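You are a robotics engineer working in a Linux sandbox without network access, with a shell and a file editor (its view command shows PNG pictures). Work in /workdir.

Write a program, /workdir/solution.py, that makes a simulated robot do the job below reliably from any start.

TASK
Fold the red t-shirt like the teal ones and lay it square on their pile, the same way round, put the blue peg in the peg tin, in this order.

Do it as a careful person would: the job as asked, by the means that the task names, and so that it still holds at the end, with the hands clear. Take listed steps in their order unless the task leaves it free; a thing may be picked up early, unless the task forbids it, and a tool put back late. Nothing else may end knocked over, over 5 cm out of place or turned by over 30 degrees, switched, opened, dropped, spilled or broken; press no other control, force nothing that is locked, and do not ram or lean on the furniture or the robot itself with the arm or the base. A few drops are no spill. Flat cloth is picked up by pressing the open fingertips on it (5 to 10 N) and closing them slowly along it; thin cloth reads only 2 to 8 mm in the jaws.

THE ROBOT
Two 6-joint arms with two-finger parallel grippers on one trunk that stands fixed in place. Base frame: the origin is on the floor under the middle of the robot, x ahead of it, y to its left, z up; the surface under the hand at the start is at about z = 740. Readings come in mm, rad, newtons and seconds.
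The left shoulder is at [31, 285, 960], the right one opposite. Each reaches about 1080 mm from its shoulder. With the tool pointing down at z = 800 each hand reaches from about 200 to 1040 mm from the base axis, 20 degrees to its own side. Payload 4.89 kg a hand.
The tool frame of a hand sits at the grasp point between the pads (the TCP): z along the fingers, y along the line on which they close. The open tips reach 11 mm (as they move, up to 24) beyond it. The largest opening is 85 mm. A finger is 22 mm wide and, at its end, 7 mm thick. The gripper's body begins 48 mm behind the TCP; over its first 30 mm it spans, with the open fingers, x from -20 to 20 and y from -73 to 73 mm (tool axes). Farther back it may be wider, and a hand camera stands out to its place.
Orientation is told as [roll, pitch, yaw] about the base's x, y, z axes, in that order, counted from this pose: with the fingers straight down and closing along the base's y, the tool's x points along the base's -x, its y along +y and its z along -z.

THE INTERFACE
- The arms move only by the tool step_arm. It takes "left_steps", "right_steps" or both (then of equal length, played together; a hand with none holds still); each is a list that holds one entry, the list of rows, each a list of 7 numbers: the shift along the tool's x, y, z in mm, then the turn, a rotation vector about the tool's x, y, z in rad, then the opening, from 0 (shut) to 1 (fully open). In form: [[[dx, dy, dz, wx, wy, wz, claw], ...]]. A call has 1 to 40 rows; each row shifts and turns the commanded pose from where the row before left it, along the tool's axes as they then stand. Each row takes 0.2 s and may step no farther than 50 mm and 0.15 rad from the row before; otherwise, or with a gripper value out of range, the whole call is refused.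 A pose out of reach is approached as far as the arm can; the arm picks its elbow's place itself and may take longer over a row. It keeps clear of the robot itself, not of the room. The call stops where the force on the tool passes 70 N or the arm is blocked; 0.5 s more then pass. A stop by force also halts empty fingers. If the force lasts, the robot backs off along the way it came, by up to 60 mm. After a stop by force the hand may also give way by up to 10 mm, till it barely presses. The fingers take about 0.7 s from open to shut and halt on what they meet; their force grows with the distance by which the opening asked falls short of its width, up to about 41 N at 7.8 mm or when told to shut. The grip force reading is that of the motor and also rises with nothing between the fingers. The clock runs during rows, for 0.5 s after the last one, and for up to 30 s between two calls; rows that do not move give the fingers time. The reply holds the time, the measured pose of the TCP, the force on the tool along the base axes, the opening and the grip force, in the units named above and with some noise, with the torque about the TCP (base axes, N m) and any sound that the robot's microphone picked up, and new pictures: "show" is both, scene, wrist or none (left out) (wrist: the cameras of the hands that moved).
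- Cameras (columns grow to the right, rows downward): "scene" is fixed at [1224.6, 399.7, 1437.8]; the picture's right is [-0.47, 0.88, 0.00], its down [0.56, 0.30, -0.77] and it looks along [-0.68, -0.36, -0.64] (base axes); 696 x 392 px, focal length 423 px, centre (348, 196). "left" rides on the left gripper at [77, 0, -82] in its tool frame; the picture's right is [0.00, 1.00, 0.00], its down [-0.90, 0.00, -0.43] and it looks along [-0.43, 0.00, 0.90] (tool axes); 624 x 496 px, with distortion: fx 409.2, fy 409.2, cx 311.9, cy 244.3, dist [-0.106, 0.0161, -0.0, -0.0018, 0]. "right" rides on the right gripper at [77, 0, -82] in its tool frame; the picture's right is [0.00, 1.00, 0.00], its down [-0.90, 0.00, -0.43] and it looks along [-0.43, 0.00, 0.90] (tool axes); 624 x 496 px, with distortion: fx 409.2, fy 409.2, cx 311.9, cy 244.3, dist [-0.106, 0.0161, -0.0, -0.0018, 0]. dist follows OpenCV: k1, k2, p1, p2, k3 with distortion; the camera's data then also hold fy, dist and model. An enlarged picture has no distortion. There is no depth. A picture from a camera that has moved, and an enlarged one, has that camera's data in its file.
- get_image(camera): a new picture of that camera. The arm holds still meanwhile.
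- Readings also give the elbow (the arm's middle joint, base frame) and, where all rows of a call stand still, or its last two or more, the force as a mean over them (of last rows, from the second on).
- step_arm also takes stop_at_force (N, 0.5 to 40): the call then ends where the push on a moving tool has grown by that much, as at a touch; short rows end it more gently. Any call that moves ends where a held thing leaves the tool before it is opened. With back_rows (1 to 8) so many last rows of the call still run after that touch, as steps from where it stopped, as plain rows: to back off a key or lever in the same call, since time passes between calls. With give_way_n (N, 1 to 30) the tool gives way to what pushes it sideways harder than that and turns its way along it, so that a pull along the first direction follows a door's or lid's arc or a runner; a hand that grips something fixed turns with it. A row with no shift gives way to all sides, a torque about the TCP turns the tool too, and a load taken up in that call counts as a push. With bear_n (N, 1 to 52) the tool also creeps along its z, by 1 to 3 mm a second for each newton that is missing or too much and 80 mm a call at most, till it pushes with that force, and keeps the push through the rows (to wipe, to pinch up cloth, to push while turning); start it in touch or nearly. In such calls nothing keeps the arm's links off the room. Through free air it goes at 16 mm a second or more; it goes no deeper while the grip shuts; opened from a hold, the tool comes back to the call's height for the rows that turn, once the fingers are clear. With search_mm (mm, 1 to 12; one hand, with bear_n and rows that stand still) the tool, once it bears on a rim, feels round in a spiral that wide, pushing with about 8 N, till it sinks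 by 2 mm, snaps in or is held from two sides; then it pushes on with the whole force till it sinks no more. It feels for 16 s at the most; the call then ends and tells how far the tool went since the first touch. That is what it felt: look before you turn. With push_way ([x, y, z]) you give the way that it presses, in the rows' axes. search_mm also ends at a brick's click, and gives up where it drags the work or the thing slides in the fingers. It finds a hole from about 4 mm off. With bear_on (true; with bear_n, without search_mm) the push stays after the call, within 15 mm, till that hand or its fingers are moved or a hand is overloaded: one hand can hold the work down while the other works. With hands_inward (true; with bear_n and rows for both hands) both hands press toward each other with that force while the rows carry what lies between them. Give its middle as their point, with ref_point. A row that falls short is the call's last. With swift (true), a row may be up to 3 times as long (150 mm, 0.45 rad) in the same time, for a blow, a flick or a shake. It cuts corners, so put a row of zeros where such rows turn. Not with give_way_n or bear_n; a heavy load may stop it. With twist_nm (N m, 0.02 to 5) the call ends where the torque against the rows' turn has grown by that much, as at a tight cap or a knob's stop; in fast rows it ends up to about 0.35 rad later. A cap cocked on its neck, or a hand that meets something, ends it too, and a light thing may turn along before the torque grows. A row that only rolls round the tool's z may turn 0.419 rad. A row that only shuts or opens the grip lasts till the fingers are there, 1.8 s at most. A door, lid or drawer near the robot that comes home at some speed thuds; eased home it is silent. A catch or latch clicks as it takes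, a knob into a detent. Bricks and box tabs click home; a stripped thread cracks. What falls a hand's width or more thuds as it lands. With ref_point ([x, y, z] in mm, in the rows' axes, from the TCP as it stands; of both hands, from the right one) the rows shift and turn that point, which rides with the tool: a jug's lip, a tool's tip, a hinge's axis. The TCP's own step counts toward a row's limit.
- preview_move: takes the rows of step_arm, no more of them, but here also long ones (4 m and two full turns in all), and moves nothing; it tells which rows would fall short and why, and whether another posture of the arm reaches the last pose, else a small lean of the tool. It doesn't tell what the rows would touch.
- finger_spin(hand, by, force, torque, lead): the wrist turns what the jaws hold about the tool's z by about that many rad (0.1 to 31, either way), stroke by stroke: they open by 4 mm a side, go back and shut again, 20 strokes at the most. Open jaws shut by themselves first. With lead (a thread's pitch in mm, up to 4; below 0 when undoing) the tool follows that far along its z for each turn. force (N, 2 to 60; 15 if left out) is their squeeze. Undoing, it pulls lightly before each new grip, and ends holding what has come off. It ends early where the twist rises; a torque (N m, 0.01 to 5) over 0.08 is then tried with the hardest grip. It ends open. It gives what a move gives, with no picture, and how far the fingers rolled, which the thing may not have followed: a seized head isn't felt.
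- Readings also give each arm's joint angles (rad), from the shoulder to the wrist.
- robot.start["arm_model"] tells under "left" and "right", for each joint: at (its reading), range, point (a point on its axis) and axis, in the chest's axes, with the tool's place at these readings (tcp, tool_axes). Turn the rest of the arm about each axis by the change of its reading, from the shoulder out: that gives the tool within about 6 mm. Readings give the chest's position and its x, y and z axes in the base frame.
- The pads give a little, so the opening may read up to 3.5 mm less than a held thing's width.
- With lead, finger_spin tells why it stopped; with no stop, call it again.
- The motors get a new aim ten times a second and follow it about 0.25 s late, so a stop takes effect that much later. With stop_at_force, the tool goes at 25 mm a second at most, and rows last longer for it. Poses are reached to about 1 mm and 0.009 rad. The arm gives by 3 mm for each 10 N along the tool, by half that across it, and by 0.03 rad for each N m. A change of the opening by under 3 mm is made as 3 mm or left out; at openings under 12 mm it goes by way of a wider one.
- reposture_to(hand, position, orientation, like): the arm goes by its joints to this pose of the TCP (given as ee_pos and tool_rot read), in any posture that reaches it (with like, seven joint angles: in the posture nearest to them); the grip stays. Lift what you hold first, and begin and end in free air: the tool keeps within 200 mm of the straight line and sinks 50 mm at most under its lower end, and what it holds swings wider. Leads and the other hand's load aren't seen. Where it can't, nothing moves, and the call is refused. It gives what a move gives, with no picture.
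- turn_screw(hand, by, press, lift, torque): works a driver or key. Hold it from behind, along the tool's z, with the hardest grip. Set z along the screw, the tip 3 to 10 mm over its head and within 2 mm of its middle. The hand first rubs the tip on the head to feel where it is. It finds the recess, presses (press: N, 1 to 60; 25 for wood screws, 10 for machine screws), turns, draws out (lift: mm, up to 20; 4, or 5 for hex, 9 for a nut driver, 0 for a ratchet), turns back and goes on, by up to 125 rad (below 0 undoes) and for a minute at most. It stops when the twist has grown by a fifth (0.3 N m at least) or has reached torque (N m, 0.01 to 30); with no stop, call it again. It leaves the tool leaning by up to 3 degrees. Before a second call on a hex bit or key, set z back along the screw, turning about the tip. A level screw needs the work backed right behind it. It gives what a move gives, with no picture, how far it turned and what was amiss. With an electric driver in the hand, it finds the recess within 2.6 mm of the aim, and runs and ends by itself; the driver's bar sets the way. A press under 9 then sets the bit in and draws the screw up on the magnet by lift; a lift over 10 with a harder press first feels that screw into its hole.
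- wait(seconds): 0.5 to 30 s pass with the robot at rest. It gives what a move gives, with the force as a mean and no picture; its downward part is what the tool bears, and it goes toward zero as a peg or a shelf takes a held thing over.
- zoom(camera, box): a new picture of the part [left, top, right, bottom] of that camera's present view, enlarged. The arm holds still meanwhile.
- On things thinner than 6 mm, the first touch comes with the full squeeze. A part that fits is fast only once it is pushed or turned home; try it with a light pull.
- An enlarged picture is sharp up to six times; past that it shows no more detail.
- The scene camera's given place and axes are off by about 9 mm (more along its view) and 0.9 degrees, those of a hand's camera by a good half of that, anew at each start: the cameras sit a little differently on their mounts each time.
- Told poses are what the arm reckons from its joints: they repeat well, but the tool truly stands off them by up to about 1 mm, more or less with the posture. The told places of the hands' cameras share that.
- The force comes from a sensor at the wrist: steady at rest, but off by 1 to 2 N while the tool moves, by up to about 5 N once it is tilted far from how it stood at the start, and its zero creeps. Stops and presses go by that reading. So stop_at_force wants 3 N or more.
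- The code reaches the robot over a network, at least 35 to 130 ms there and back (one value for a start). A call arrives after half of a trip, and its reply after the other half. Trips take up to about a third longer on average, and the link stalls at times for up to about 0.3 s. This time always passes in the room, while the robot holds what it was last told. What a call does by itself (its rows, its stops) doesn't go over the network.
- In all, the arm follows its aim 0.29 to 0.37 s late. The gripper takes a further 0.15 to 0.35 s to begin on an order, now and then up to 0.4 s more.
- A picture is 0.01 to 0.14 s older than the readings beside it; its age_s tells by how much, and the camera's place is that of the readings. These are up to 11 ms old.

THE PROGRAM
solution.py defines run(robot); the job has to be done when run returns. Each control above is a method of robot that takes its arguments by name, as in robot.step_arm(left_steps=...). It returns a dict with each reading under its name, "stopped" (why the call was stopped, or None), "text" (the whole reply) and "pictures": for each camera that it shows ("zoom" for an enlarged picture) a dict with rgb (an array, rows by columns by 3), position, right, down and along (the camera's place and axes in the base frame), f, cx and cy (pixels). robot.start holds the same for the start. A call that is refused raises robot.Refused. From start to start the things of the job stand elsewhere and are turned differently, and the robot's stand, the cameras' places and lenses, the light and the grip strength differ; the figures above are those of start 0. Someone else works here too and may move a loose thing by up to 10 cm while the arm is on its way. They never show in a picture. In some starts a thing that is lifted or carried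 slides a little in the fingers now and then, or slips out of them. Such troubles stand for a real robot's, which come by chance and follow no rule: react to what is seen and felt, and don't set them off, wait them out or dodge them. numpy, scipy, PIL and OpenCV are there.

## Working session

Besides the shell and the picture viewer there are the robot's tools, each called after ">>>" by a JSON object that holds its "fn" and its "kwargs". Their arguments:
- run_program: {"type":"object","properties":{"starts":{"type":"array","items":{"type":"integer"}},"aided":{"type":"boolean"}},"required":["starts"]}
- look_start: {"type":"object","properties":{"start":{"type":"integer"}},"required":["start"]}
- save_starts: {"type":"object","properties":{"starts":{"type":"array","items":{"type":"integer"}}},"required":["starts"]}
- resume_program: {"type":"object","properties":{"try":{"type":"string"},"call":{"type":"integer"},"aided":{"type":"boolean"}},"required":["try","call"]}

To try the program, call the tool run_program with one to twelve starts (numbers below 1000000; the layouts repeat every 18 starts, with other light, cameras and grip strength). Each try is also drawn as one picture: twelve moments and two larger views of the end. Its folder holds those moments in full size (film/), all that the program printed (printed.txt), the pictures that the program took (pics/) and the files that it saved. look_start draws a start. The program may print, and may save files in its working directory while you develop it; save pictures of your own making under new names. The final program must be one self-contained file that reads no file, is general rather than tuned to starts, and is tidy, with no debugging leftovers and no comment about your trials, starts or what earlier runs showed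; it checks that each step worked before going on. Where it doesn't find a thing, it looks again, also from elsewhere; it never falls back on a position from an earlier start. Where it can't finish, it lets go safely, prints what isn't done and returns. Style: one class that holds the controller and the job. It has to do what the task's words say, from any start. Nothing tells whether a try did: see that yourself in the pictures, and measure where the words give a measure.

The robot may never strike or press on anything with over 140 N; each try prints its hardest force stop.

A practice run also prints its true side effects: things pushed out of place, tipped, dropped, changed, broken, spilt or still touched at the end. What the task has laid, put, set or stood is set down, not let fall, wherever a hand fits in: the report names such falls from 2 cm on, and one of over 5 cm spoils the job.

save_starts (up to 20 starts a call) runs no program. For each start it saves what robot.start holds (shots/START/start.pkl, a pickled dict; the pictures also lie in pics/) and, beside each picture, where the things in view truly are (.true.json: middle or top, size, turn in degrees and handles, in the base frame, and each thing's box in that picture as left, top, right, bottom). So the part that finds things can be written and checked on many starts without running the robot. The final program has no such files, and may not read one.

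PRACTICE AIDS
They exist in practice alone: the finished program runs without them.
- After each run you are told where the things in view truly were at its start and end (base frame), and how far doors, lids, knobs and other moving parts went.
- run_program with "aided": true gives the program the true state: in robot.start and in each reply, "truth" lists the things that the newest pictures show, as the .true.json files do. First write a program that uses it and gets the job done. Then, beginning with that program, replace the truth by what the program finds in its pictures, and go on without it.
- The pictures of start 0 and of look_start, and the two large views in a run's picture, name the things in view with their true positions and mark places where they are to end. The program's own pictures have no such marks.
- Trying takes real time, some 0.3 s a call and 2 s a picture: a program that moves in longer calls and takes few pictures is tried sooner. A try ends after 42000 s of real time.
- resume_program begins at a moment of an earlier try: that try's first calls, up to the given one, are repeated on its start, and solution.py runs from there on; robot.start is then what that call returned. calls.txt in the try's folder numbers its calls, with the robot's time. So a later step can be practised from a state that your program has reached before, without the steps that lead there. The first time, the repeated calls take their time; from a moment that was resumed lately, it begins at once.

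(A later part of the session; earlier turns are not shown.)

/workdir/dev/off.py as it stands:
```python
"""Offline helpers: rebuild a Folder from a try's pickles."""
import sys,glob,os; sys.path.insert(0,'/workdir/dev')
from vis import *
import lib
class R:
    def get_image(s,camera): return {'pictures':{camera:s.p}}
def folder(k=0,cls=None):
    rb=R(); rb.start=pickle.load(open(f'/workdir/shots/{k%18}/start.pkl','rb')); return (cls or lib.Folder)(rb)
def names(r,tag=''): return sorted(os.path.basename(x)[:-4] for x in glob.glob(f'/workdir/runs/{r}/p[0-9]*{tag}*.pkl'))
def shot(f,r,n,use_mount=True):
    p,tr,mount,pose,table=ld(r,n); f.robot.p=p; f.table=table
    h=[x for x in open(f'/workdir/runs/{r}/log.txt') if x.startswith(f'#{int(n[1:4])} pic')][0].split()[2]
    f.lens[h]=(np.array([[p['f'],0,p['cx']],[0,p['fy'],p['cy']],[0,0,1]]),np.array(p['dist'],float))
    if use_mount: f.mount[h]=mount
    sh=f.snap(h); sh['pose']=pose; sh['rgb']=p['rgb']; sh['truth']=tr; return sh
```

```bash
cd /workdir && cat src/b_vision.py src/d_peg.py dev/hooks.py dev/sheet.py dev/fake.py
```

```text
    # ------------------------------------------------------------------ vision

    def camera(self, hand, pose):
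        offset, view = self.mount[hand]
        return pose[0] + pose[1] @ offset, pose[1] @ view

    def to_plane(self, hand, pose, pixels, height):
        """Where the rays through these pixels meet the level plane at a height over the table."""
        place, view = self.camera(hand, pose)
        rays = cv2.undistortPoints(np.float64(pixels).reshape(-1, 1, 2), *self.lens[hand]).reshape(-1, 2)
        rays = np.column_stack([rays, np.ones(len(rays))]) @ view.T
        return place[:2] + rays[:, :2] * ((self.table + height - place[2]) / np.minimum(rays[:, 2:], -0.05))

    def to_pixels(self, hand, pose, points, height):
        place, view = self.camera(hand, pose)
        points = (np.column_stack([points, np.full(len(points), self.table + height)]) - place) @ view
        return cv2.projectPoints(points, np.zeros(3), np.zeros(3), *self.lens[hand])[0].reshape(-1, 2)

    @staticmethod
    def in_view(pixels, margin):
        """Which pixels lie in the part of a hand's picture that its open fingers leave free."""
        col, row = pixels.T
        inside = (abs(col - 312) < 312 - margin) & (row > margin) & (row < 496 - margin)
        return inside & ((row < 292 - margin) | (abs(col - 312) < 110 - margin))

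    def snap(self, hand):
        """A picture of a hand's camera as masks; colours are taken relative to the wood in it."""
        rgb = self.robot.get_image(camera=hand)["pictures"][hand]["rgb"]
        tone = np.log(cv2.GaussianBlur(rgb.astype(np.float32), (0, 0), 1) + 4)
        rg, gb = tone[..., 0] - tone[..., 1], tone[..., 1] - tone[..., 2]
        wood = (rg > 0.08) & (rg < 0.4) & (gb > 0.23) & (gb < 0.55)
        if wood.sum() > 500:
            rg, gb = rg - np.median(rg[wood]), gb - np.median(gb[wood])
        else:
            rg, gb = rg - 0.22, gb - 0.35
        return dict(hand=hand, pose=self.measured(hand),
                    red=(rg > 0.26) & (gb < 0),
                    teal=(rg < -0.5) & (gb > -0.6),
                    blue=(gb < -0.55) & (rg < 0.1),
                    pale=(rg + gb < -0.15) & (rg > -0.4) & (rg < 0.1) & (gb > -0.55),
                    wood=rg + gb > -0.19)

    def blobs(self, shot, colour, height):
        """Outlines on the table of a colour's patches, each with whether it is wholly in view."""
        mask = cv2.morphologyEx(shot[colour].astype(np.uint8), cv2.MORPH_OPEN, np.ones((3, 3), np.uint8))
        if colour == "pale":
            mask = cv2.morphologyEx(mask, cv2.MORPH_OPEN, cv2.getStructuringElement(cv2.MORPH_ELLIPSE, (11, 11)))
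        else:
            mask = cv2.morphologyEx(mask, cv2.MORPH_CLOSE, np.ones((5, 5), np.uint8))
        found = []
        for contour in cv2.findContours(mask, cv2.RETR_EXTERNAL, cv2.CHAIN_APPROX_NONE)[0]:
            if len(contour) > 30:
                pixels = contour.reshape(-1, 2)
                outline = self.to_plane(shot["hand"], shot["pose"], pixels, height)
                if self.on_table(outline.mean(0), -10):
                    found.append((outline, bool(self.in_view(pixels, 2).all())))
        return sorted(found, key=lambda blob: -self.area(blob[0]))

    def on_table(self, points, margin):
        return self.table_margin(points) > margin

    def table_margin(self, points):
        """How far points lie within the table's near and side edges and the arms' range."""
        x, y = points[..., 0], points[..., 1]
        return np.minimum.reduce([x - self.edges.get("near", 200), 1150 - x,
                                  self.edges.get(LEFT, 900) - y, y - self.edges.get(RIGHT, -1100)])

    def view_aim(self, hand, spot, height, yaw, back=0.0):
        """The aim from which the camera sees a spot, from above it or drawn back toward the shoulder."""
        out = self.angle(spot - self.base[hand][:2])
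        tilt = 0.22 * self.along(yaw + np.pi / 2) + np.arctan2(back, height) * self.along(out - np.pi / 2)
        aim = np.array([0, 0, 0, yaw, *tilt, OPEN])
        place = self.camera(hand, self.plain_pose(aim))[0]
        aim[:3] = np.append(spot - back * self.along(out), self.table + height) - place
        return aim

    @staticmethod
    def way_to(aim):
        return dict(at=aim[:2], z=aim[2], yaw=aim[3], tilt=aim[4:6], gap=aim[6])

    def reachable_view(self, hand, spot, height, yaw):
        for back in range(0, 600, 30):
            aim = self.view_aim(hand, spot, height, yaw, back)
            if self.stretch(hand, *self.plain_pose(aim)) <= ARM:
                break
        return aim, back

    def best_view(self, hand, region, lowest, level):
        """An aim from which a region is wholly in view, as near and as upright as may be."""
        spot = (region.min(0) + region.max(0)) / 2
        heading = self.heading(hand, spot)
        region = cv2.convexHull(region.astype(np.float32)).reshape(-1, 2)
        best = None
        for yaw in heading + np.linspace(-2.7, 2.7, 13):
            for height in range(lowest, 600, 70):
                aim, back = self.reachable_view(hand, spot, height, yaw)
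                seen = self.in_view(self.to_pixels(hand, self.plain_pose(aim), region, level), 18)
                cost = height / 3 + back + 25 * abs(yaw - self.aim[hand][3]) + 1000 * (1 - seen.mean())
                if best is None or cost < best[0]:
                    best = cost, aim
                if seen.all():
                    break
        return best[1]

    def look(self, hand, region, lowest, level=0.0):
        """Take a picture of a region of the table, with the other hand out of the way."""
        aim = self.best_view(hand, region, lowest, level)
        self.make_way(hand, np.vstack([region, aim[:2]]))
        self.move({hand: self.rise(hand, 120) + [self.way_to(aim)]}, SWIFT)
        return self.snap(hand)

    def make_way(self, hand, points):
        """Take the other hand well to its own side of the points at which a hand is to work."""
        other = RIGHT if hand == LEFT else LEFT
        side = SIDE[other]
        limit = (side * np.array(points)[:, 1]).max()
        if side * self.aim[other][1] < limit + 270:
            rest = np.array([480.0, side * max(limit + 350, 300)])
            self.move({other: self.rise(other, 120) + [dict(at=rest, z=250, yaw=-side * np.pi / 2, tilt=(0, 0))]}, SWIFT)

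    def pick_out(self, shot, thing):
        """The outline of a thing in a picture and whether it is whole, or None."""
        colour, level, least, most = {"shirt": ("red", 4, 3000, 250000),
                                      "pile": ("teal", self.pile_top - 12, 8000, 90000),
                                      "peg": ("blue", 20, 400, 2600),
                                      "tin": ("pale", 32, 4000, 12500)}[thing]
        for outline, whole in self.blobs(shot, colour, level):
            if not least < self.area(outline) < most:
                continue
            if thing in ("peg", "tin"):
                frame, length, width = self.box(outline)
                if self.pile is not None and (abs(self.local(self.pile, frame[0])) < self.pile_size / 2).all():
                    continue
                if not (45 < length < 95 and width < 45 if thing == "peg" else whole and length < 135 and width > 55):
                    continue
            return outline, whole
        return None

    def find(self, hand, thing, region, lowest):
        """The outline of a thing: looked for where it is expected, round there, then everywhere."""
        level = self.pile_top if thing == "pile" else 0
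        centre = (region.min(0) + region.max(0)) / 2
        places = [region, self.square(centre, 200)]
        places += [self.square(np.array([x, SIDE[hand] * y]), 190) for y in (50, 350, 620) for x in (500, 800)]
        for place in places:
            for _ in range(3):
                found = self.pick_out(self.look(hand, place, lowest, level), thing)
                if found is None:
                    break
                outline, whole = found
                if whole:
                    return outline
                place = outline.mean(0) + 1.25 * (outline - outline.mean(0))
        raise RuntimeError(f"the {thing} isn't to be seen")

    def see_shirt(self, region=None):
        """The shirt's outline, pieced together from as many pictures as it takes."""
        corner = np.array([0, -1300])
        red, seen = np.zeros((2, 2400, 1500), np.uint8)
        border = np.array([[4, 4], [620, 4], [620, 288], [418, 288], [418, 492], [206, 492], [206, 288], [4, 288], [4, 4]])
        border = np.vstack([np.linspace(a, b, 12) for a, b in zip(border, border[1:])])
        region = self.seen["shirt"] if region is None else region
        region = region + 22 * np.sign(region - region.mean(0))
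        elsewhere = [np.array([x, y]) for y in (350, 50, 620, -300, -650) for x in (500, 800)]
        for _ in range(14):
            hand = LEFT if region[:, 1].mean() > -200 else RIGHT
            shot = self.look(hand, region, 380)
            cv2.fillPoly(seen, [np.int32(self.to_plane(hand, shot["pose"], border, 4).round() - corner)], 1)
            for outline, _ in self.blobs(shot, "red", 4):
                cv2.fillPoly(red, [np.int32(outline.round() - corner)], 1)
            contours = cv2.findContours(red, cv2.RETR_EXTERNAL, cv2.CHAIN_APPROX_NONE)[0]
            cells = max(contours, key=cv2.contourArea).reshape(-1, 2) if contours else None
            if cells is None or self.area(cells) < 3000:
                if not elsewhere:
                    break
                region = self.square(elsewhere.pop(0), 190)
                continue
            unsure = cells[cv2.erode(seen, np.ones((7, 7), np.uint8))[cells[:, 1], cells[:, 0]] == 0]
            if not len(unsure):
                self.seen["shirt"] = (cells + corner).astype(float)
                return self.seen["shirt"]
            region = np.vstack([self.square(point, 70) for point in unsure[::10] + corner])
        raise RuntimeError("the shirt isn't to be seen")

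    # ------------------------------------------------------------------ survey

    def rim(self, shot):
        """Pixels on the border of the table top."""
        mask = cv2.morphologyEx((shot["wood"] | shot["red"]).astype(np.uint8), cv2.MORPH_OPEN, np.ones((5, 5), np.uint8))
        contours = cv2.findContours(mask, cv2.RETR_EXTERNAL, cv2.CHAIN_APPROX_NONE)[0]
        if not contours:
            return np.zeros((0, 2))
        pixels = max(contours, key=cv2.contourArea).reshape(-1, 2)
        return pixels[self.in_view(pixels, 4)][::3]

    def find_edges(self, shot):
        """The table's near edge and its edge on this hand's side, as far as a picture shows them."""
        hand, pixels = shot["hand"], self.rim(shot)
        if len(pixels) < 20:
            return
        points = self.to_plane(hand, shot["pose"], pixels, 0)
        for name, values, sign in (("near", points[:, 0], -1), (hand, points[:, 1], SIDE[hand])):
            support = (abs(values[:, None] - values) < 6).sum(1)
            outermost = sign * values > (sign * values).max() - 25
            if name not in self.edges and support[outermost].max() > 25:
                self.edges[name] = float(np.median(values[outermost & (support > 25)]))

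    def calibrate(self, hand, shots):
        """Fit the camera's true seat on the hand, so that the table's edges agree in all pictures."""
        offset, view = self.mount[hand]
        lines = np.array([self.edges["near"], self.edges[hand]])
        samples = []
        for shot in shots:
            pixels = self.rim(shot)
            if len(pixels) and self.on_table(self.camera(hand, shot["pose"])[0][:2], 15):
                miss = abs(self.to_plane(hand, shot["pose"], pixels, 0) - lines)
                for edge in (0, 1):
                    keep = (miss[:, edge] < 35) & (miss[:, 1 - edge] > 50)
                    if keep.sum() > 10:
                        samples.append((shot["pose"], pixels[keep], edge))

        def errors(x):
            self.mount[hand] = offset + x[:3], self.turn(x[3:6]) @ view
            parts = [x[:3] / 4, x[3:6] / 0.007, x[6:] / [50, 50, 0.01]]
            for pose, pixels, edge in samples:
                miss = self.local((lines + x[6:8], x[8]), self.to_plane(hand, pose, pixels, 0))[:, edge]
                parts.append(miss / (1 + miss ** 2) ** 0.25 * 5 / np.sqrt(len(miss)))
            return np.concatenate(parts)

        fit = least_squares(errors, np.zeros(9), x_scale=[1, 1, 1, .002, .002, .002, 1, 1, .002]).x
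        errors(fit)
        self.edges["near"], self.edges[hand] = lines + fit[6:8]

    def survey(self):
        """Find the table, set the cameras right on its edges and note where the things lie."""
        shots = {hand: [] for hand in SIDE}

        def take(views):
            self.move({hand: [self.way_to(self.reachable_view(hand, *view)[0])] for hand, view in views.items()}, SWIFT)
            for hand in views:
                shots[hand].append(self.snap(hand))

        for x, y in ((800, 330), (470, 400), (400, 700), (330, 150)):
            views = {hand: (np.array([x, side * y - 60.0]), 600, 0.0) for hand, side in SIDE.items()
                     if x > 450 or hand not in self.edges or ("near" not in self.edges and hand == LEFT)}
            if views:
                take(views)
            for hand in views if x < 700 else ():
                self.find_edges(shots[hand][-1])
        if len(self.edges) < 3:
            raise RuntimeError("the table's edges aren't to be seen")
        for inset, height, yaw in ((45, 480, 1.6), (200, 330, 0.0), (120, 400, -1.6)):
            spots = {hand: np.array([max(self.edges["near"] + inset, 420), self.edges[hand] - side * inset])
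                     for hand, side in SIDE.items()}
            take({hand: (spot, height, self.heading(hand, spot) + SIDE[hand] * yaw) for hand, spot in spots.items()})
        spot = np.array([max(self.edges["near"] + 120, 430), self.edges[LEFT] - 150])
        self.move({LEFT: [dict(at=spot, z=150, yaw=0, tilt=(0, 0), gap=PINCH), dict(z=15, step=60)]}, SWIFT)
        rise = self.touch(LEFT, -20)
        self.table += rise
        for hand in SIDE:
            self.aim[hand][2] -= rise
        self.move({LEFT: [dict(z=120)]}, SWIFT)
        for hand in SIDE:
            self.calibrate(hand, shots[hand])
        for thing in ("shirt", "pile", "peg", "tin"):
            found = [blob for hand in SIDE for shot in shots[hand] if (blob := self.pick_out(shot, thing))]
            self.seen[thing] = (max(found, key=lambda blob: (blob[1], self.area(blob[0])))[0] if found
                                else self.square(np.array([650.0, 0.0]), 200))

    def find_pile(self):
        """Measure the pile; its frame's u points to the collars."""
        outline = self.find(RIGHT, "pile", self.seen["pile"], 380)
        (centre, angle), length, width = self.box(outline)
        u, v = self.local((centre, angle), outline).T
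        reach = [np.median(abs(u[(sign * u > length / 4) & (abs(v) < width / 8)])) for sign in (1, -1)]
        self.pile = centre, angle if reach[0] < reach[1] else self.wrap(angle + np.pi)
        self.pile_size = np.array([length, width])
        self.seen["pile"] = outline

    def feel_pile(self):
        """Touch the pile lightly for its height."""
        self.move({RIGHT: [dict(at=self.pile[0], z=150, tilt=(0, 0), gap=PINCH), dict(z=self.pile_top + 30, step=60)]}, SWIFT)
        self.pile_top = self.touch(RIGHT, 5)

    # --------------------------------------------------------------------- peg

    def locate(self, thing):
        """Frame of the peg or the tin, seen from right above it."""
        outline = self.seen[thing]
        for _ in range(3):
            centre = outline.mean(0)
            outline = self.find(RIGHT, thing, self.square(centre, 65), 280)
            if np.linalg.norm(outline.mean(0) - centre) < 30:
                break
        self.seen[thing] = outline
        return self.middle(outline, thing)

    def middle(self, outline, thing):
        frame = self.box(outline)[0]
        if thing == "peg":
            moments = cv2.moments(cv2.convexHull(outline.astype(np.float32)))
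            frame = frame[0], np.arctan2(2 * moments["mu11"], moments["mu20"] - moments["mu02"]) / 2
            points = self.local(frame, outline)
            frame = self.world(frame, (points.min(0) + points.max(0)) / 2), frame[1]
        return frame

    def peg_in_tin(self):
        """Whether a picture from above shows the peg within the tin's rim."""
        tin = self.locate("tin")
        found = self.pick_out(self.snap(RIGHT), "peg")
        if found is None:
            return False
        self.seen["peg"] = found[0]
        return self.depth(self.seen["tin"], found[0].mean(0)) > 12 and np.linalg.norm(found[0].mean(0) - tin[0]) < 35

    def hover(self, thing, frame):
        """Bring the fingers across a thing, looking at it on the way in case it has been moved."""
        for _ in range(4):
            stance = self.stance(RIGHT, frame[0], frame[1] + np.pi / 2)
            gap = OPEN if thing == "peg" else 0
            over = dict(stance, at=frame[0] + 30 * self.along(stance["yaw"]), z=130, gap=gap)
            self.move({RIGHT: self.rise(RIGHT, 110) + [over]}, SWIFT if thing == "peg" else 70)
            shot = self.snap(RIGHT)
            found = self.pick_out(shot, thing)
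            if found is None or np.linalg.norm(self.middle(found[0], thing)[0] - frame[0]) < 18:
                return stance, found is not None
            frame = self.middle(found[0], thing)
        raise RuntimeError(f"the {thing} doesn't stay in place")

    def take_peg(self):
        stance, seen = self.hover("peg", self.locate("peg"))
        if not seen:
            raise RuntimeError("the peg is no longer where it was seen")
        self.move({RIGHT: [dict(stance, z=75, gap=36), dict(z=32, step=25)]})
        floor = self.touch(RIGHT, 1)
        self.move({RIGHT: [dict(z=floor + 2.5), dict(gap=0)]})
        self.move({RIGHT: [dict(z=floor + 20, step=12), dict(z=120)]})
        if not 8 < self.gap(RIGHT) < 28:
            raise RuntimeError("the peg isn't in the fingers")

    def stow_peg(self):
        """Put the peg in the tin."""
        tin = self.locate("tin")
        self.take_peg()
        stance, _ = self.hover("tin", tin)
        self.move({RIGHT: [dict(stance, z=75), dict(z=35, step=20)]})
        floor = self.touch(RIGHT, 3)
        self.move({RIGHT: [dict(z=floor + 1), dict(gap=30), dict(z=floor + 30, step=15), dict(z=130)]})
        if not self.peg_in_tin():
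            raise RuntimeError("the peg isn't in the tin")



import time, pickle, traceback
class Spy:
    def __init__(s,r):
        s.r=r; s.start=r.start; s.Refused=r.Refused; s.f=open('log.txt','w'); s.t0=time.time(); s.n=0; s.tag=''
    def say(s,*a): print(*a,file=s.f,flush=True)
    def step_arm(s,**k):
        l=s.r.step_arm(**k); s.n+=1; hs=[h for h in SIDE if h+'_steps' in k]
        extra=[x for x in l['text'].split('\n') if ': [' not in x and x.split(':')[0] not in('t','left_gripper_width','right_gripper_width','left_grip_force','right_grip_force')]
        s.say(f"#{s.n} t={l['t']:.1f} real {time.time()-s.t0:.0f} n={len(k[hs[0]+'_steps'][0])}",*[f"{h[0]} {np.round(l[h+'_ee_pos']).astype(int).tolist()} F {l[h+'_force']} w {l[h+'_gripper_width']};" for h in hs],*[e[:200] for e in extra])
        return l
    def get_image(s,camera):
        r=s.r.get_image(camera=camera); s.n+=1
        pickle.dump((r['pictures'][camera],r.get('truth'),s.owner.mount.get(camera),s.owner.measured(camera) if camera in SIDE else None,s.owner.table),open(f'p{s.n:03d}_{s.tag}.pkl','wb'))
        pickle.dump({k:v for k,v in s.owner.__dict__.items() if not callable(v) and k not in('robot','reading')},open(f's{s.n:03d}.pkl','wb'))
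        t=next((x for x in (r.get('truth') or []) if 'red' in x['name']),{})
        s.say(f'#{s.n} pic',camera,s.tag,*[np.array(t[k]).astype(int).tolist() for k in('own_corners','neck','top_z') if k in t])
        return r
    def wait(s,**k): s.n+=1; return s.r.wait(**k)
HEAP={0: [842, 307, 819, 238], 1: [843, 62, 847, -11], 2: [810, 512, 809, 439], 3: [844, 446, 822, 377], 4: [716, 388, 732, 316], 5: [706, 485, 688, 414], 6: [651, 518, 669, 446], 7: [743, 320, 757, 248], 8: [767, 304, 777, 231], 9: [776, 338, 755, 268], 10: [779, 367, 787, 295], 11: [906, 404, 908, 331], 12: [752, 435, 765, 362], 13: [757, 315, 786, 247], 14: [766, 305, 739, 237], 15: [813, 454, 833, 383], 16: [873, 470, 887, 398], 17: [876, 334, 902, 265]}
def layout(robot):
    h=[x for x in robot.start['truth'] if 'red' in x['name']][0]
    return min(HEAP,key=lambda i:np.linalg.norm(np.array(h['centre'][:2]+h['own_corners'][0][:2])-HEAP[i]))
def spied(cls,robot):
    spy=Spy(robot); f=cls(spy); spy.owner=f; f.say=spy.say; return f,spy
import sys; sys.path.insert(0,'/workdir/dev')
from off import *
def top(r,n,c,half=(300,330),s=2,z=744):
    """Top view (far side up, left on the left) of a hand picture."""
    p=ld(r,n)[0]
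    if 'dist' not in p: return cv2.resize(p['rgb'][:,130:566,::-1].copy(),(int(2*half[1]/s),int(2*half[0]/s)))
    return ortho(p,z,c[0]-half[0],c[0]+half[0],c[1]-half[1],c[1]+half[1],s)[::-1,::-1].copy()
def centre(r,n):
    tr=ld(r,n)[1] or []
    t=[x for x in tr if 'red' in x['name']]
    return t[0]['centre'][:2] if t else (600,200)
if __name__=='__main__':
    run,tags,ks=sys.argv[1],sys.argv[2].split(','),sys.argv[3:]
    rows=[]
    for k in ks:
        r=f'{run}_start{k}'; ns=[n for t in tags for n in names(r,'_'+t)]
        ims=[top(r,n,centre(r,n),(270,290),2) for n in ns[:7]]
        for i,n in zip(ims,ns): cv2.putText(i,f'{k} {n}',(3,14),0,0.45,(255,255,255),1)
        rows.append(ims)
    w=max(map(len,rows)); mont([i for r in rows for i in r+[np.zeros((10,10,3),'u1')]*(w-len(r))],w,'/workdir/v/a.png')
"""Kinematic dry run with made-up outlines: checks row limits, reach and code paths."""
import sys,json,pickle,os,numpy as np
from scipy.spatial.transform import Rotation as Rot
sys.path.insert(0,'/workdir'); import solution as S
R0=np.diag([-1.,1,-1])
GEO={0: (370, 457, 532, -211, 7, 842, 307), 1: (420, 208, 631, -462, -2, 843, 62), 4: (270, 559, 451, -106, 4, 716, 388), 5: (319, 608, 521, -66, 3, 706, 485), 6: (269, 659, 468, 27, 0, 651, 518), 7: (270, 459, 426, -181, 0, 743, 320), 8: (270, 460, 462, -169, 5, 767, 304), 9: (321, 509, 521, -156, -2, 776, 338), 10: (319, 509, 554, -133, -6, 779, 367), 12: (269, 558, 466, -117, -2, 752, 435), 13: (269, 459, 454, -187, 8, 757, 315), 16: (421, 610, 661, -13, -3, 873, 470), 11: (420, 505, 616, -116, -7, 906, 404), 2: (370,608,562,-36,-5,810,512), 3: (420,608,613,-49,-6,844,446), 14: (370,458,544,-183,-3,766,305), 15: (320,608,556,-16,-14,813,454), 17: (420, 508, 629, -165, -1, 876, 334)}
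def dense(p):
    p=np.vstack([p,p[:1]]); return np.vstack([np.linspace(a,b,int(np.linalg.norm(a-b)/1.5)+2) for a,b in zip(p,p[1:])])
class Fake:
    class Refused(Exception): pass
    def __init__(s,k):
        s.start=pickle.load(open(f'/workdir/shots/{k}/start.pkl','rb')); s.st=dict(s.start); s.st['text']=''; s.st['stopped']=None; s.k=k; s.worst={}
    def step_arm(s,swift=False,**kw):
        s.st=dict(s.st);m=3 if swift else 1; s.st['stopped']=None
        for h in('left','right'):
            if h+'_steps' not in kw: continue
            rows=kw[h+'_steps'][0]; assert 1<=len(rows)<=40
            p=np.array(s.st[h+'_ee_pos']);R=Rot.from_euler('xyz',s.st[h+'_tool_rot']).as_matrix()@R0
            for i,r in enumerate(rows):
                r=np.array(r); assert np.linalg.norm(r[:3])<=50*m and np.linalg.norm(r[3:6])<=.15*m and 0<=r[6]<=1,(h,r)
                p=p+R@r[:3];R=R@Rot.from_rotvec(r[3:6]).as_matrix()
                f=s.f; st=f.stretch(h,p,R); lean=np.arccos(min(1,-R[2,2])); roll=f.wrap(f.angle(-R[:,0])-f.heading(h,p-242*R[:,2]))
                w=s.worst.setdefault((f.robot.tag,h[0]),[0,0,0,9999]); w[:]=max(w[0],st),max(w[1],lean),max(w[2],abs(roll)),min(w[3],np.linalg.norm(p-242*R[:,2]-f.base[h]))
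                if 'stop_at_force' in kw and i>=len(rows)*0.4: s.st['stopped']='as much as was asked'; break
            s.st[h+'_ee_pos']=p.tolist();s.st[h+'_tool_rot']=Rot.from_matrix(R@R0).as_euler('xyz').tolist();s.st[h+'_gripper_width']=max(4,85*r[6])
        s.st['t']+=0.6+0.2*len(rows); return s.st
    def get_image(s,camera): return dict(s.st,pictures={camera:s.start['pictures'][camera]})
    def wait(s,seconds): return s.st
def patch(fk):
    n,l,px,py,pa,hx,hy=GEO[fk.k]; F=S.Folder
    def survey(f):
        fk.f=f; f.edges={'near':n,'left':l,'right':l-1228}; f.seen={'shirt':f.square(np.array([hx,hy]),100.)}
    def find_pile(f): f.pile=(np.array([px,py],float),np.radians(pa)); f.pile_size=np.array([222.,186]); f.pile_top=52
    def find(f,region=None):
        f.seen['shirt']=find2(f,f.seen['shirt'] if region is None else region); return f.seen['shirt']
    def find2(f,region):
        f.look('left',region,380); t=f.robot.tag
        if t=='heap': f._N=np.array([hx-95.,hy-35]); return dense(f.world((f._N,0.4),[[0,0],[60,80],[230,10],[230,-15],[120,-80],[30,-50]]))
        if t=='mid':
            a=f._T; d=np.linalg.norm(a-f._N); return dense(f.world((f._N,f.angle(a-f._N)),[[0,0],[60,80],[d+10,10],[d+10,-15],[120,-80],[30,-50]]))
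        if t=='C': return dense(f.world(f.place,np.array([[0,255],[50,160],[300,160],[300,-160],[50,-160],[0,-255]])+[f.line+10,0]))
        if t=='flat': return dense(f.world(f.place,f.pattern()))
        if t=='side': return dense(f.world(f.place,f.pattern()))
        if t=='strip': return dense(f.world(f.place,[[0,93],[435,93],[435,-93],[0,-93]]))
        if t=='half': return dense(f.world(f.place,np.array([[0,93],[222,93],[222,-93],[0,-93]])))
    sw=F._sw=getattr(F,'_sw',F.swing)
    def swing(f,*a): sw(f,*a); f._T=f.aim['left'][:2].copy()
    F.survey,F.find_pile,F.feel_pile,F.see_shirt,F.swing=survey,find_pile,lambda f:None,find,swing
    F.stow_peg=lambda f:None
    F.blobs=lambda f,*a:[(f.square(f.pile[0],100),True)]
if __name__=='__main__':
    os.makedirs('/tmp/dry',exist_ok=True); os.chdir('/tmp/dry')
    for k in sys.argv[1:]:
        fk=Fake(int(k)); patch(fk); S.layout=lambda r:r.k; S.run(fk); f=fk.f
        print(k,'t',round(fk.st['t']),'place',(f.place[0]-[f.edges['near'],f.edges['left']]).round(),round(f.place[1],2),{k:np.round(v,2).tolist() for k,v in fk.worst.items() if v[0]>802 or v[1]>0.6 or v[2]>2.9 or v[3]<295})
        if 'Traceback' in open('log.txt').read(): print(open('log.txt').read()[-900:])
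```

>>> {"fn": "run_program", "kwargs": {"starts": [56,57,65,61,69,71,55,60,62,67,70,59], "aided": true}}

```text
start 56: the program ran to its end; ended at 184 s after 109 calls; force stops 0; side effects: none; picture: runs/013_start56/film.png
truly, at the start (base frame, mm): red t-shirt middle [810.0, 512.0, 778.0], its own corners (two of the hem, then the upper outer ends) [[809.0, 439.0, 741.0], [796.0, 512.0, 741.0], [904.0, 565.0, 741.0], [725.0, 464.0, 741.0]], the middle of its top edge [820.0, 592.0, 747.0], 18% lying open; blue peg middle [429.0, -199.0, 758.0], turned -175.0 degrees; linen tin top [543.0, -253.0, 754.0], turned -18.0 degrees; folded teal t-shirt middle [562.0, -36.0, 781.0], turned -95.0 degrees; folded teal t-shirt middle [560.0, -49.0, 760.0], turned -97.0 degrees; linen board middle [554.0, -106.0, 745.0], turned -96.0 degrees; peg tin middle [543.0, -253.0, 764.0], turned -18.0 degrees
truly, at the end (base frame, mm): red t-shirt middle [544.0, -36.0, 803.0], its own corners (two of the hem, then the upper outer ends) [[655.0, 3.0, 801.0], [652.0, -98.0, 801.0], [540.0, 9.0, 801.0], [562.0, -87.0, 804.0]], the middle of its top edge [656.0, -46.0, 797.0], 28% lying open; blue peg middle [429.0, -199.0, 758.0], turned -175.0 degrees; linen tin top [543.0, -253.0, 754.0], turned -18.0 degrees
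ok

start 57: the program ran to its end; ended at 181 s after 109 calls; force stops 0; side effects: none; picture: runs/013_start57/film.png
truly, at the start (base frame, mm): red t-shirt middle [844.0, 446.0, 778.0], its own corners (two of the hem, then the upper outer ends) [[822.0, 377.0, 741.0], [831.0, 450.0, 741.0], [950.0, 468.0, 741.0], [748.0, 426.0, 741.0]], the middle of its top edge [878.0, 519.0, 747.0], 19% lying open; blue peg middle [525.0, -219.0, 758.0], turned 145.0 degrees; linen tin top [667.0, -249.0, 754.0], turned -98.0 degrees; folded teal t-shirt middle [614.0, -49.0, 781.0], turned -96.0 degrees; folded teal t-shirt middle [612.0, -62.0, 760.0], turned -99.0 degrees; linen board middle [604.0, -118.0, 745.0], turned -98.0 degrees; peg tin middle [667.0, -249.0, 764.0], turned -98.0 degrees
truly, at the end (base frame, mm): red t-shirt middle [614.0, -48.0, 804.0], its own corners (two of the hem, then the upper outer ends) [[710.0, -12.0, 803.0], [701.0, -111.0, 800.0], [641.0, -20.0, 801.0], [639.0, -99.0, 805.0]], the middle of its top edge [729.0, -48.0, 790.0], 29% lying open; blue peg middle [525.0, -219.0, 758.0], turned 145.0 degrees; linen tin top [667.0, -249.0, 754.0], turned -98.0 degrees; folded teal t-shirt middle [614.0, -48.0, 781.0], turned -96.0 degrees; folded teal t-shirt middle [612.0, -62.0, 760.0], turned -99.0 degrees; linen board middle [604.0, -118.0, 745.0], turned -98.0 degrees; peg tin middle [667.0, -249.0, 764.0], turned -98.0 degrees
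ok

start 65: the program ran to its end; ended at 185 s after 107 calls; force stops 0; side effects: none; picture: runs/013_start65/film.png
truly, at the start (base frame, mm): red t-shirt middle [906.0, 404.0, 778.0], its own corners (two of the hem, then the upper outer ends) [[908.0, 331.0, 741.0], [892.0, 404.0, 741.0], [998.0, 460.0, 741.0], [823.0, 353.0, 741.0]], the middle of its top edge [913.0, 484.0, 747.0], 19% lying open; blue peg middle [517.0, -337.0, 758.0], turned 76.0 degrees; linen tin top [622.0, -386.0, 752.0], turned 23.0 degrees; folded teal t-shirt middle [616.0, -116.0, 781.0], turned -97.0 degrees; peg tin middle [622.0, -387.0, 762.0], turned 23.0 degrees; linen board middle [605.0, -185.0, 745.0], turned -99.0 degrees; folded teal t-shirt middle [614.0, -130.0, 760.0], turned -100.0 degrees
truly, at the end (base frame, mm): red t-shirt middle [604.0, -115.0, 802.0], its own corners (two of the hem, then the upper outer ends) [[707.0, -25.0, 796.0], [700.0, -190.0, 802.0], [612.0, -86.0, 796.0], [610.0, -138.0, 810.0]], the middle of its top edge [722.0, -141.0, 793.0], 31% lying open; blue peg middle [517.0, -337.0, 758.0], turned 76.0 degrees; linen tin top [622.0, -386.0, 752.0], turned 23.0 degrees; folded teal t-shirt middle [616.0, -116.0, 781.0], turned -97.0 degrees
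ok

start 61: the program ran to its end; ended at 177 s after 109 calls; force stops 0; side effects: none; picture: runs/013_start61/film.png
truly, at the start (base frame, mm): red t-shirt middle [743.0, 320.0, 778.0], its own corners (two of the hem, then the upper outer ends) [[757.0, 248.0, 741.0], [730.0, 317.0, 741.0], [826.0, 389.0, 741.0], [669.0, 256.0, 741.0]], the middle of its top edge [738.0, 399.0, 747.0], 19% lying open; blue peg middle [372.0, -373.0, 758.0], turned -101.0 degrees; linen tin top [462.0, -441.0, 753.0], turned -103.0 degrees; folded teal t-shirt middle [428.0, -181.0, 781.0], turned -91.0 degrees; folded teal t-shirt middle [427.0, -191.0, 760.0], turned -93.0 degrees; linen board middle [425.0, -251.0, 745.0], turned -92.0 degrees; peg tin middle [462.0, -443.0, 763.0], turned -103.0 degrees
truly, at the end (base frame, mm): red t-shirt middle [417.0, -185.0, 802.0], its own corners (two of the hem, then the upper outer ends) [[515.0, -147.0, 800.0], [524.0, -250.0, 803.0], [444.0, -148.0, 799.0], [411.0, -222.0, 800.0]], the middle of its top edge [531.0, -191.0, 794.0], 29% lying open; blue peg middle [372.0, -373.0, 758.0], turned -101.0 degrees; linen tin top [462.0, -441.0, 753.0], turned -103.0 degrees; folded teal t-shirt middle [428.0, -181.0, 781.0], turned -91.0 degrees
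ok

start 69: the program ran to its end; ended at 191 s after 109 calls; force stops 0; side effects: none; picture: runs/013_start69/film.png
truly, at the start (base frame, mm): red t-shirt middle [813.0, 454.0, 778.0], its own corners (two of the hem, then the upper outer ends) [[833.0, 383.0, 741.0], [801.0, 450.0, 741.0], [891.0, 529.0, 741.0], [744.0, 384.0, 741.0]], the middle of its top edge [802.0, 533.0, 747.0], 19% lying open; blue peg middle [394.0, -206.0, 758.0], turned -125.0 degrees; linen tin top [533.0, -228.0, 754.0], turned 126.0 degrees; folded teal t-shirt middle [557.0, -16.0, 781.0], turned -104.0 degrees; folded teal t-shirt middle [553.0, -25.0, 760.0], turned -107.0 degrees; linen board middle [537.0, -83.0, 745.0], turned -106.0 degrees; peg tin middle [533.0, -228.0, 764.0], turned 126.0 degrees
truly, at the end (base frame, mm): red t-shirt middle [547.0, -7.0, 803.0], its own corners (two of the hem, then the upper outer ends) [[648.0, 42.0, 799.0], [643.0, -71.0, 801.0], [589.0, 36.0, 803.0], [546.0, -55.0, 806.0]], the middle of its top edge [658.0, -46.0, 794.0], 29% lying open; linen tin top [533.0, -228.0, 754.0], turned 126.0 degrees; folded teal t-shirt middle [557.0, -16.0, 781.0], turned -104.0 degrees; folded teal t-shirt middle [553.0, -25.0, 760.0], turned -107.0 degrees; linen board middle [537.0, -83.0, 745.0], turned -106.0 degrees; peg tin middle [533.0, -228.0, 764.0], turned 126.0 degrees
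ok

start 71: the program ran to its end; ended at 174 s after 109 calls; force stops 0; side effects: none; picture: runs/013_start71/film.png
truly, at the start (base frame, mm): red t-shirt middle [876.0, 334.0, 778.0], its own corners (two of the hem, then the upper outer ends) [[902.0, 265.0, 741.0], [864.0, 329.0, 741.0], [946.0, 416.0, 741.0], [814.0, 258.0, 741.0]], the middle of its top edge [858.0, 411.0, 747.0], 19% lying open; blue peg middle [585.0, -441.0, 753.0], turned 56.0 degrees; linen tin top [692.0, -372.0, 754.0], turned -155.0 degrees; folded teal t-shirt middle [629.0, -165.0, 781.0], turned -91.0 degrees; folded teal t-shirt middle [627.0, -176.0, 760.0], turned -94.0 degrees; linen board middle [625.0, -235.0, 745.0], turned -93.0 degrees; peg tin middle [692.0, -372.0, 764.0], turned -155.0 degrees
truly, at the end (base frame, mm): red t-shirt middle [619.0, -169.0, 803.0], its own corners (two of the hem, then the upper outer ends) [[726.0, -126.0, 804.0], [718.0, -244.0, 805.0], [624.0, -149.0, 803.0], [631.0, -211.0, 807.0]], the middle of its top edge [727.0, -169.0, 797.0], 29% lying open; blue peg middle [585.0, -441.0, 753.0], turned 56.0 degrees; linen tin top [692.0, -372.0, 754.0], turned -155.0 degrees
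ok

start 55: the program ran to its end; ended at 218 s after 117 calls; force stops 0; side effects: none; picture: runs/013_start55/film.png
truly, at the start (base frame, mm): red t-shirt middle [843.0, 62.0, 778.0], its own corners (two of the hem, then the upper outer ends) [[847.0, -11.0, 741.0], [830.0, 62.0, 741.0], [936.0, 119.0, 741.0], [761.0, 10.0, 741.0]], the middle of its top edge [850.0, 142.0, 747.0], 19% lying open; blue peg middle [524.0, -719.0, 748.0], turned -11.0 degrees; linen tin top [645.0, -687.0, 754.0], turned 40.0 degrees; peg tin middle [645.0, -687.0, 764.0], turned 40.0 degrees
truly, at the end (base frame, mm): red t-shirt middle [626.0, -460.0, 804.0], its own corners (two of the hem, then the upper outer ends) [[719.0, -386.0, 797.0], [723.0, -517.0, 797.0], [669.0, -440.0, 797.0], [636.0, -496.0, 809.0]], the middle of its top edge [743.0, -465.0, 793.0], 30% lying open; blue peg middle [524.0, -719.0, 748.0], turned -11.0 degrees; linen tin top [645.0, -687.0, 754.0], turned 40.0 degrees; folded teal t-shirt middle [632.0, -461.0, 781.0], turned -92.0 degrees; folded teal t-shirt middle [631.0, -472.0, 760.0], turned -95.0 degrees; linen board middle [627.0, -531.0, 745.0], turned -94.0 degrees; peg tin middle [645.0, -687.0, 764.0], turned 40.0 degrees
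ok

start 60: the program ran to its end; ended at 148 s after 93 calls; force stops 0; side effects: child tee is still touched; picture: runs/013_start60/film.png
truly, at the start (base frame, mm): red t-shirt middle [651.0, 518.0, 778.0], its own corners (two of the hem, then the upper outer ends) [[669.0, 446.0, 741.0], [639.0, 514.0, 741.0], [731.0, 591.0, 741.0], [580.0, 450.0, 741.0]], the middle of its top edge [642.0, 597.0, 747.0], 18% lying open; blue peg middle [451.0, -310.0, 748.0], turned 177.0 degrees; linen tin top [543.0, -167.0, 754.0], turned -92.0 degrees; folded teal t-shirt middle [470.0, 27.0, 781.0], turned -90.0 degrees; folded teal t-shirt middle [468.0, 18.0, 760.0], turned -93.0 degrees; linen board middle [467.0, -43.0, 745.0], turned -92.0 degrees; peg tin middle [543.0, -167.0, 764.0], turned -92.0 degrees
truly, at the end (base frame, mm): red t-shirt middle [466.0, 394.0, 753.0], its own corners (two of the hem, then the upper outer ends) [[376.0, 461.0, 748.0], [369.0, 403.0, 750.0], [470.0, 425.0, 755.0], [458.0, 358.0, 752.0]], the middle of its top edge [356.0, 427.0, 742.0], 28% lying open; blue peg middle [451.0, -310.0, 748.0], turned 177.0 degrees; linen tin top [543.0, -167.0, 754.0], turned -92.0 degrees; folded teal t-shirt middle [470.0, 27.0, 781.0], turned -90.0 degrees; folded teal t-shirt middle [468.0, 18.0, 760.0], turned -93.0 degrees; linen board middle [467.0, -43.0, 745.0], turned -92.0 degrees
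FAIL end an arm fell short of its aim

start 62: the program ran to its end; ended at 175 s after 107 calls; force stops 0; side effects: none; picture: runs/013_start62/film.png
truly, at the start (base frame, mm): red t-shirt middle [767.0, 304.0, 778.0], its own corners (two of the hem, then the upper outer ends) [[777.0, 231.0, 741.0], [754.0, 302.0, 741.0], [855.0, 367.0, 741.0], [689.0, 245.0, 741.0]], the middle of its top edge [768.0, 384.0, 747.0], 19% lying open; blue peg middle [411.0, -429.0, 757.0], turned 109.0 degrees; linen tin top [548.0, -386.0, 754.0], turned -25.0 degrees; peg tin middle [548.0, -386.0, 764.0], turned -25.0 degrees; linen board middle [468.0, -238.0, 745.0], turned -86.0 degrees; folded teal t-shirt middle [464.0, -168.0, 781.0], turned -85.0 degrees; folded teal t-shirt middle [466.0, -174.0, 760.0], turned -87.0 degrees
truly, at the end (base frame, mm): red t-shirt middle [455.0, -166.0, 802.0], its own corners (two of the hem, then the upper outer ends) [[543.0, -96.0, 801.0], [569.0, -208.0, 799.0], [468.0, -142.0, 797.0], [487.0, -197.0, 806.0]], the middle of its top edge [571.0, -158.0, 794.0], 30% lying open; blue peg middle [411.0, -429.0, 757.0], turned 109.0 degrees; linen tin top [548.0, -386.0, 754.0], turned -25.0 degrees; folded teal t-shirt middle [464.0, -168.0, 781.0], turned -85.0 degrees; folded teal t-shirt middle [466.0, -174.0, 760.0], turned -87.0 degrees; linen board middle [468.0, -238.0, 745.0], turned -86.0 degrees; peg tin middle [548.0, -386.0, 764.0], turned -25.0 degrees
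ok

start 67: the program ran to its end; ended at 186 s after 111 calls; force stops 0; side effects: none; picture: runs/013_start67/film.png
truly, at the start (base frame, mm): red t-shirt middle [757.0, 315.0, 778.0], its own corners (two of the hem, then the upper outer ends) [[786.0, 247.0, 741.0], [745.0, 309.0, 741.0], [823.0, 400.0, 741.0], [698.0, 237.0, 741.0]], the middle of its top edge [735.0, 392.0, 747.0], 19% lying open; blue peg middle [424.0, -362.0, 758.0], turned -18.0 degrees; linen tin top [555.0, -368.0, 754.0], turned -84.0 degrees; folded teal t-shirt middle [455.0, -186.0, 781.0], turned -82.0 degrees; peg tin middle [555.0, -368.0, 764.0], turned -84.0 degrees; folded teal t-shirt middle [457.0, -189.0, 760.0], turned -85.0 degrees; linen board middle [462.0, -255.0, 745.0], turned -84.0 degrees
truly, at the end (base frame, mm): red t-shirt middle [444.0, -191.0, 804.0], its own corners (two of the hem, then the upper outer ends) [[536.0, -126.0, 802.0], [557.0, -218.0, 799.0], [461.0, -145.0, 800.0], [451.0, -229.0, 805.0]], the middle of its top edge [556.0, -185.0, 796.0], 28% lying open; blue peg middle [424.0, -362.0, 758.0], turned -18.0 degrees; linen tin top [555.0, -368.0, 754.0], turned -84.0 degrees
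ok

start 70: the program ran to its end; ended at 183 s after 107 calls; force stops 0; side effects: none; picture: runs/013_start70/film.png
truly, at the start (base frame, mm): red t-shirt middle [873.0, 469.0, 778.0], its own corners (two of the hem, then the upper outer ends) [[887.0, 398.0, 741.0], [860.0, 467.0, 741.0], [956.0, 539.0, 741.0], [799.0, 406.0, 741.0]], the middle of its top edge [868.0, 549.0, 747.0], 19% lying open; blue peg middle [525.0, -181.0, 758.0], turned 150.0 degrees; linen tin top [704.0, -253.0, 754.0], turned 63.0 degrees; folded teal t-shirt middle [663.0, -13.0, 781.0], turned -94.0 degrees; folded teal t-shirt middle [661.0, -25.0, 760.0], turned -97.0 degrees; linen board middle [655.0, -82.0, 745.0], turned -95.0 degrees; peg tin middle [704.0, -253.0, 764.0], turned 63.0 degrees
truly, at the end (base frame, mm): red t-shirt middle [641.0, -11.0, 803.0], its own corners (two of the hem, then the upper outer ends) [[741.0, 38.0, 803.0], [756.0, -85.0, 807.0], [642.0, 24.0, 796.0], [628.0, -42.0, 810.0]], the middle of its top edge [750.0, -10.0, 798.0], 30% lying open; blue peg middle [525.0, -181.0, 758.0], turned 150.0 degrees; linen tin top [704.0, -253.0, 754.0], turned 63.0 degrees
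ok

start 59: the program ran to its end; ended at 186 s after 109 calls; force stops 0; side effects: none; picture: runs/013_start59/film.png
truly, at the start (base frame, mm): red t-shirt middle [706.0, 485.0, 778.0], its own corners (two of the hem, then the upper outer ends) [[688.0, 414.0, 741.0], [693.0, 488.0, 741.0], [810.0, 513.0, 741.0], [612.0, 459.0, 741.0]], the middle of its top edge [735.0, 560.0, 747.0], 18% lying open; blue peg middle [427.0, -268.0, 758.0], turned 51.0 degrees; linen tin top [578.0, -292.0, 754.0], turned -8.0 degrees; folded teal t-shirt middle [522.0, -65.0, 781.0], turned -87.0 degrees; folded teal t-shirt middle [522.0, -72.0, 760.0], turned -90.0 degrees; linen board middle [522.0, -135.0, 745.0], turned -89.0 degrees; peg tin middle [578.0, -292.0, 764.0], turned -8.0 degrees
truly, at the end (base frame, mm): red t-shirt middle [518.0, -65.0, 802.0], its own corners (two of the hem, then the upper outer ends) [[609.0, 52.0, 792.0], [631.0, -95.0, 800.0], [544.0, -38.0, 796.0], [533.0, -94.0, 810.0]], the middle of its top edge [629.0, -75.0, 799.0], 31% lying open; blue peg middle [427.0, -268.0, 758.0], turned 51.0 degrees; linen tin top [578.0, -292.0, 754.0], turned -8.0 degrees
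ok
```

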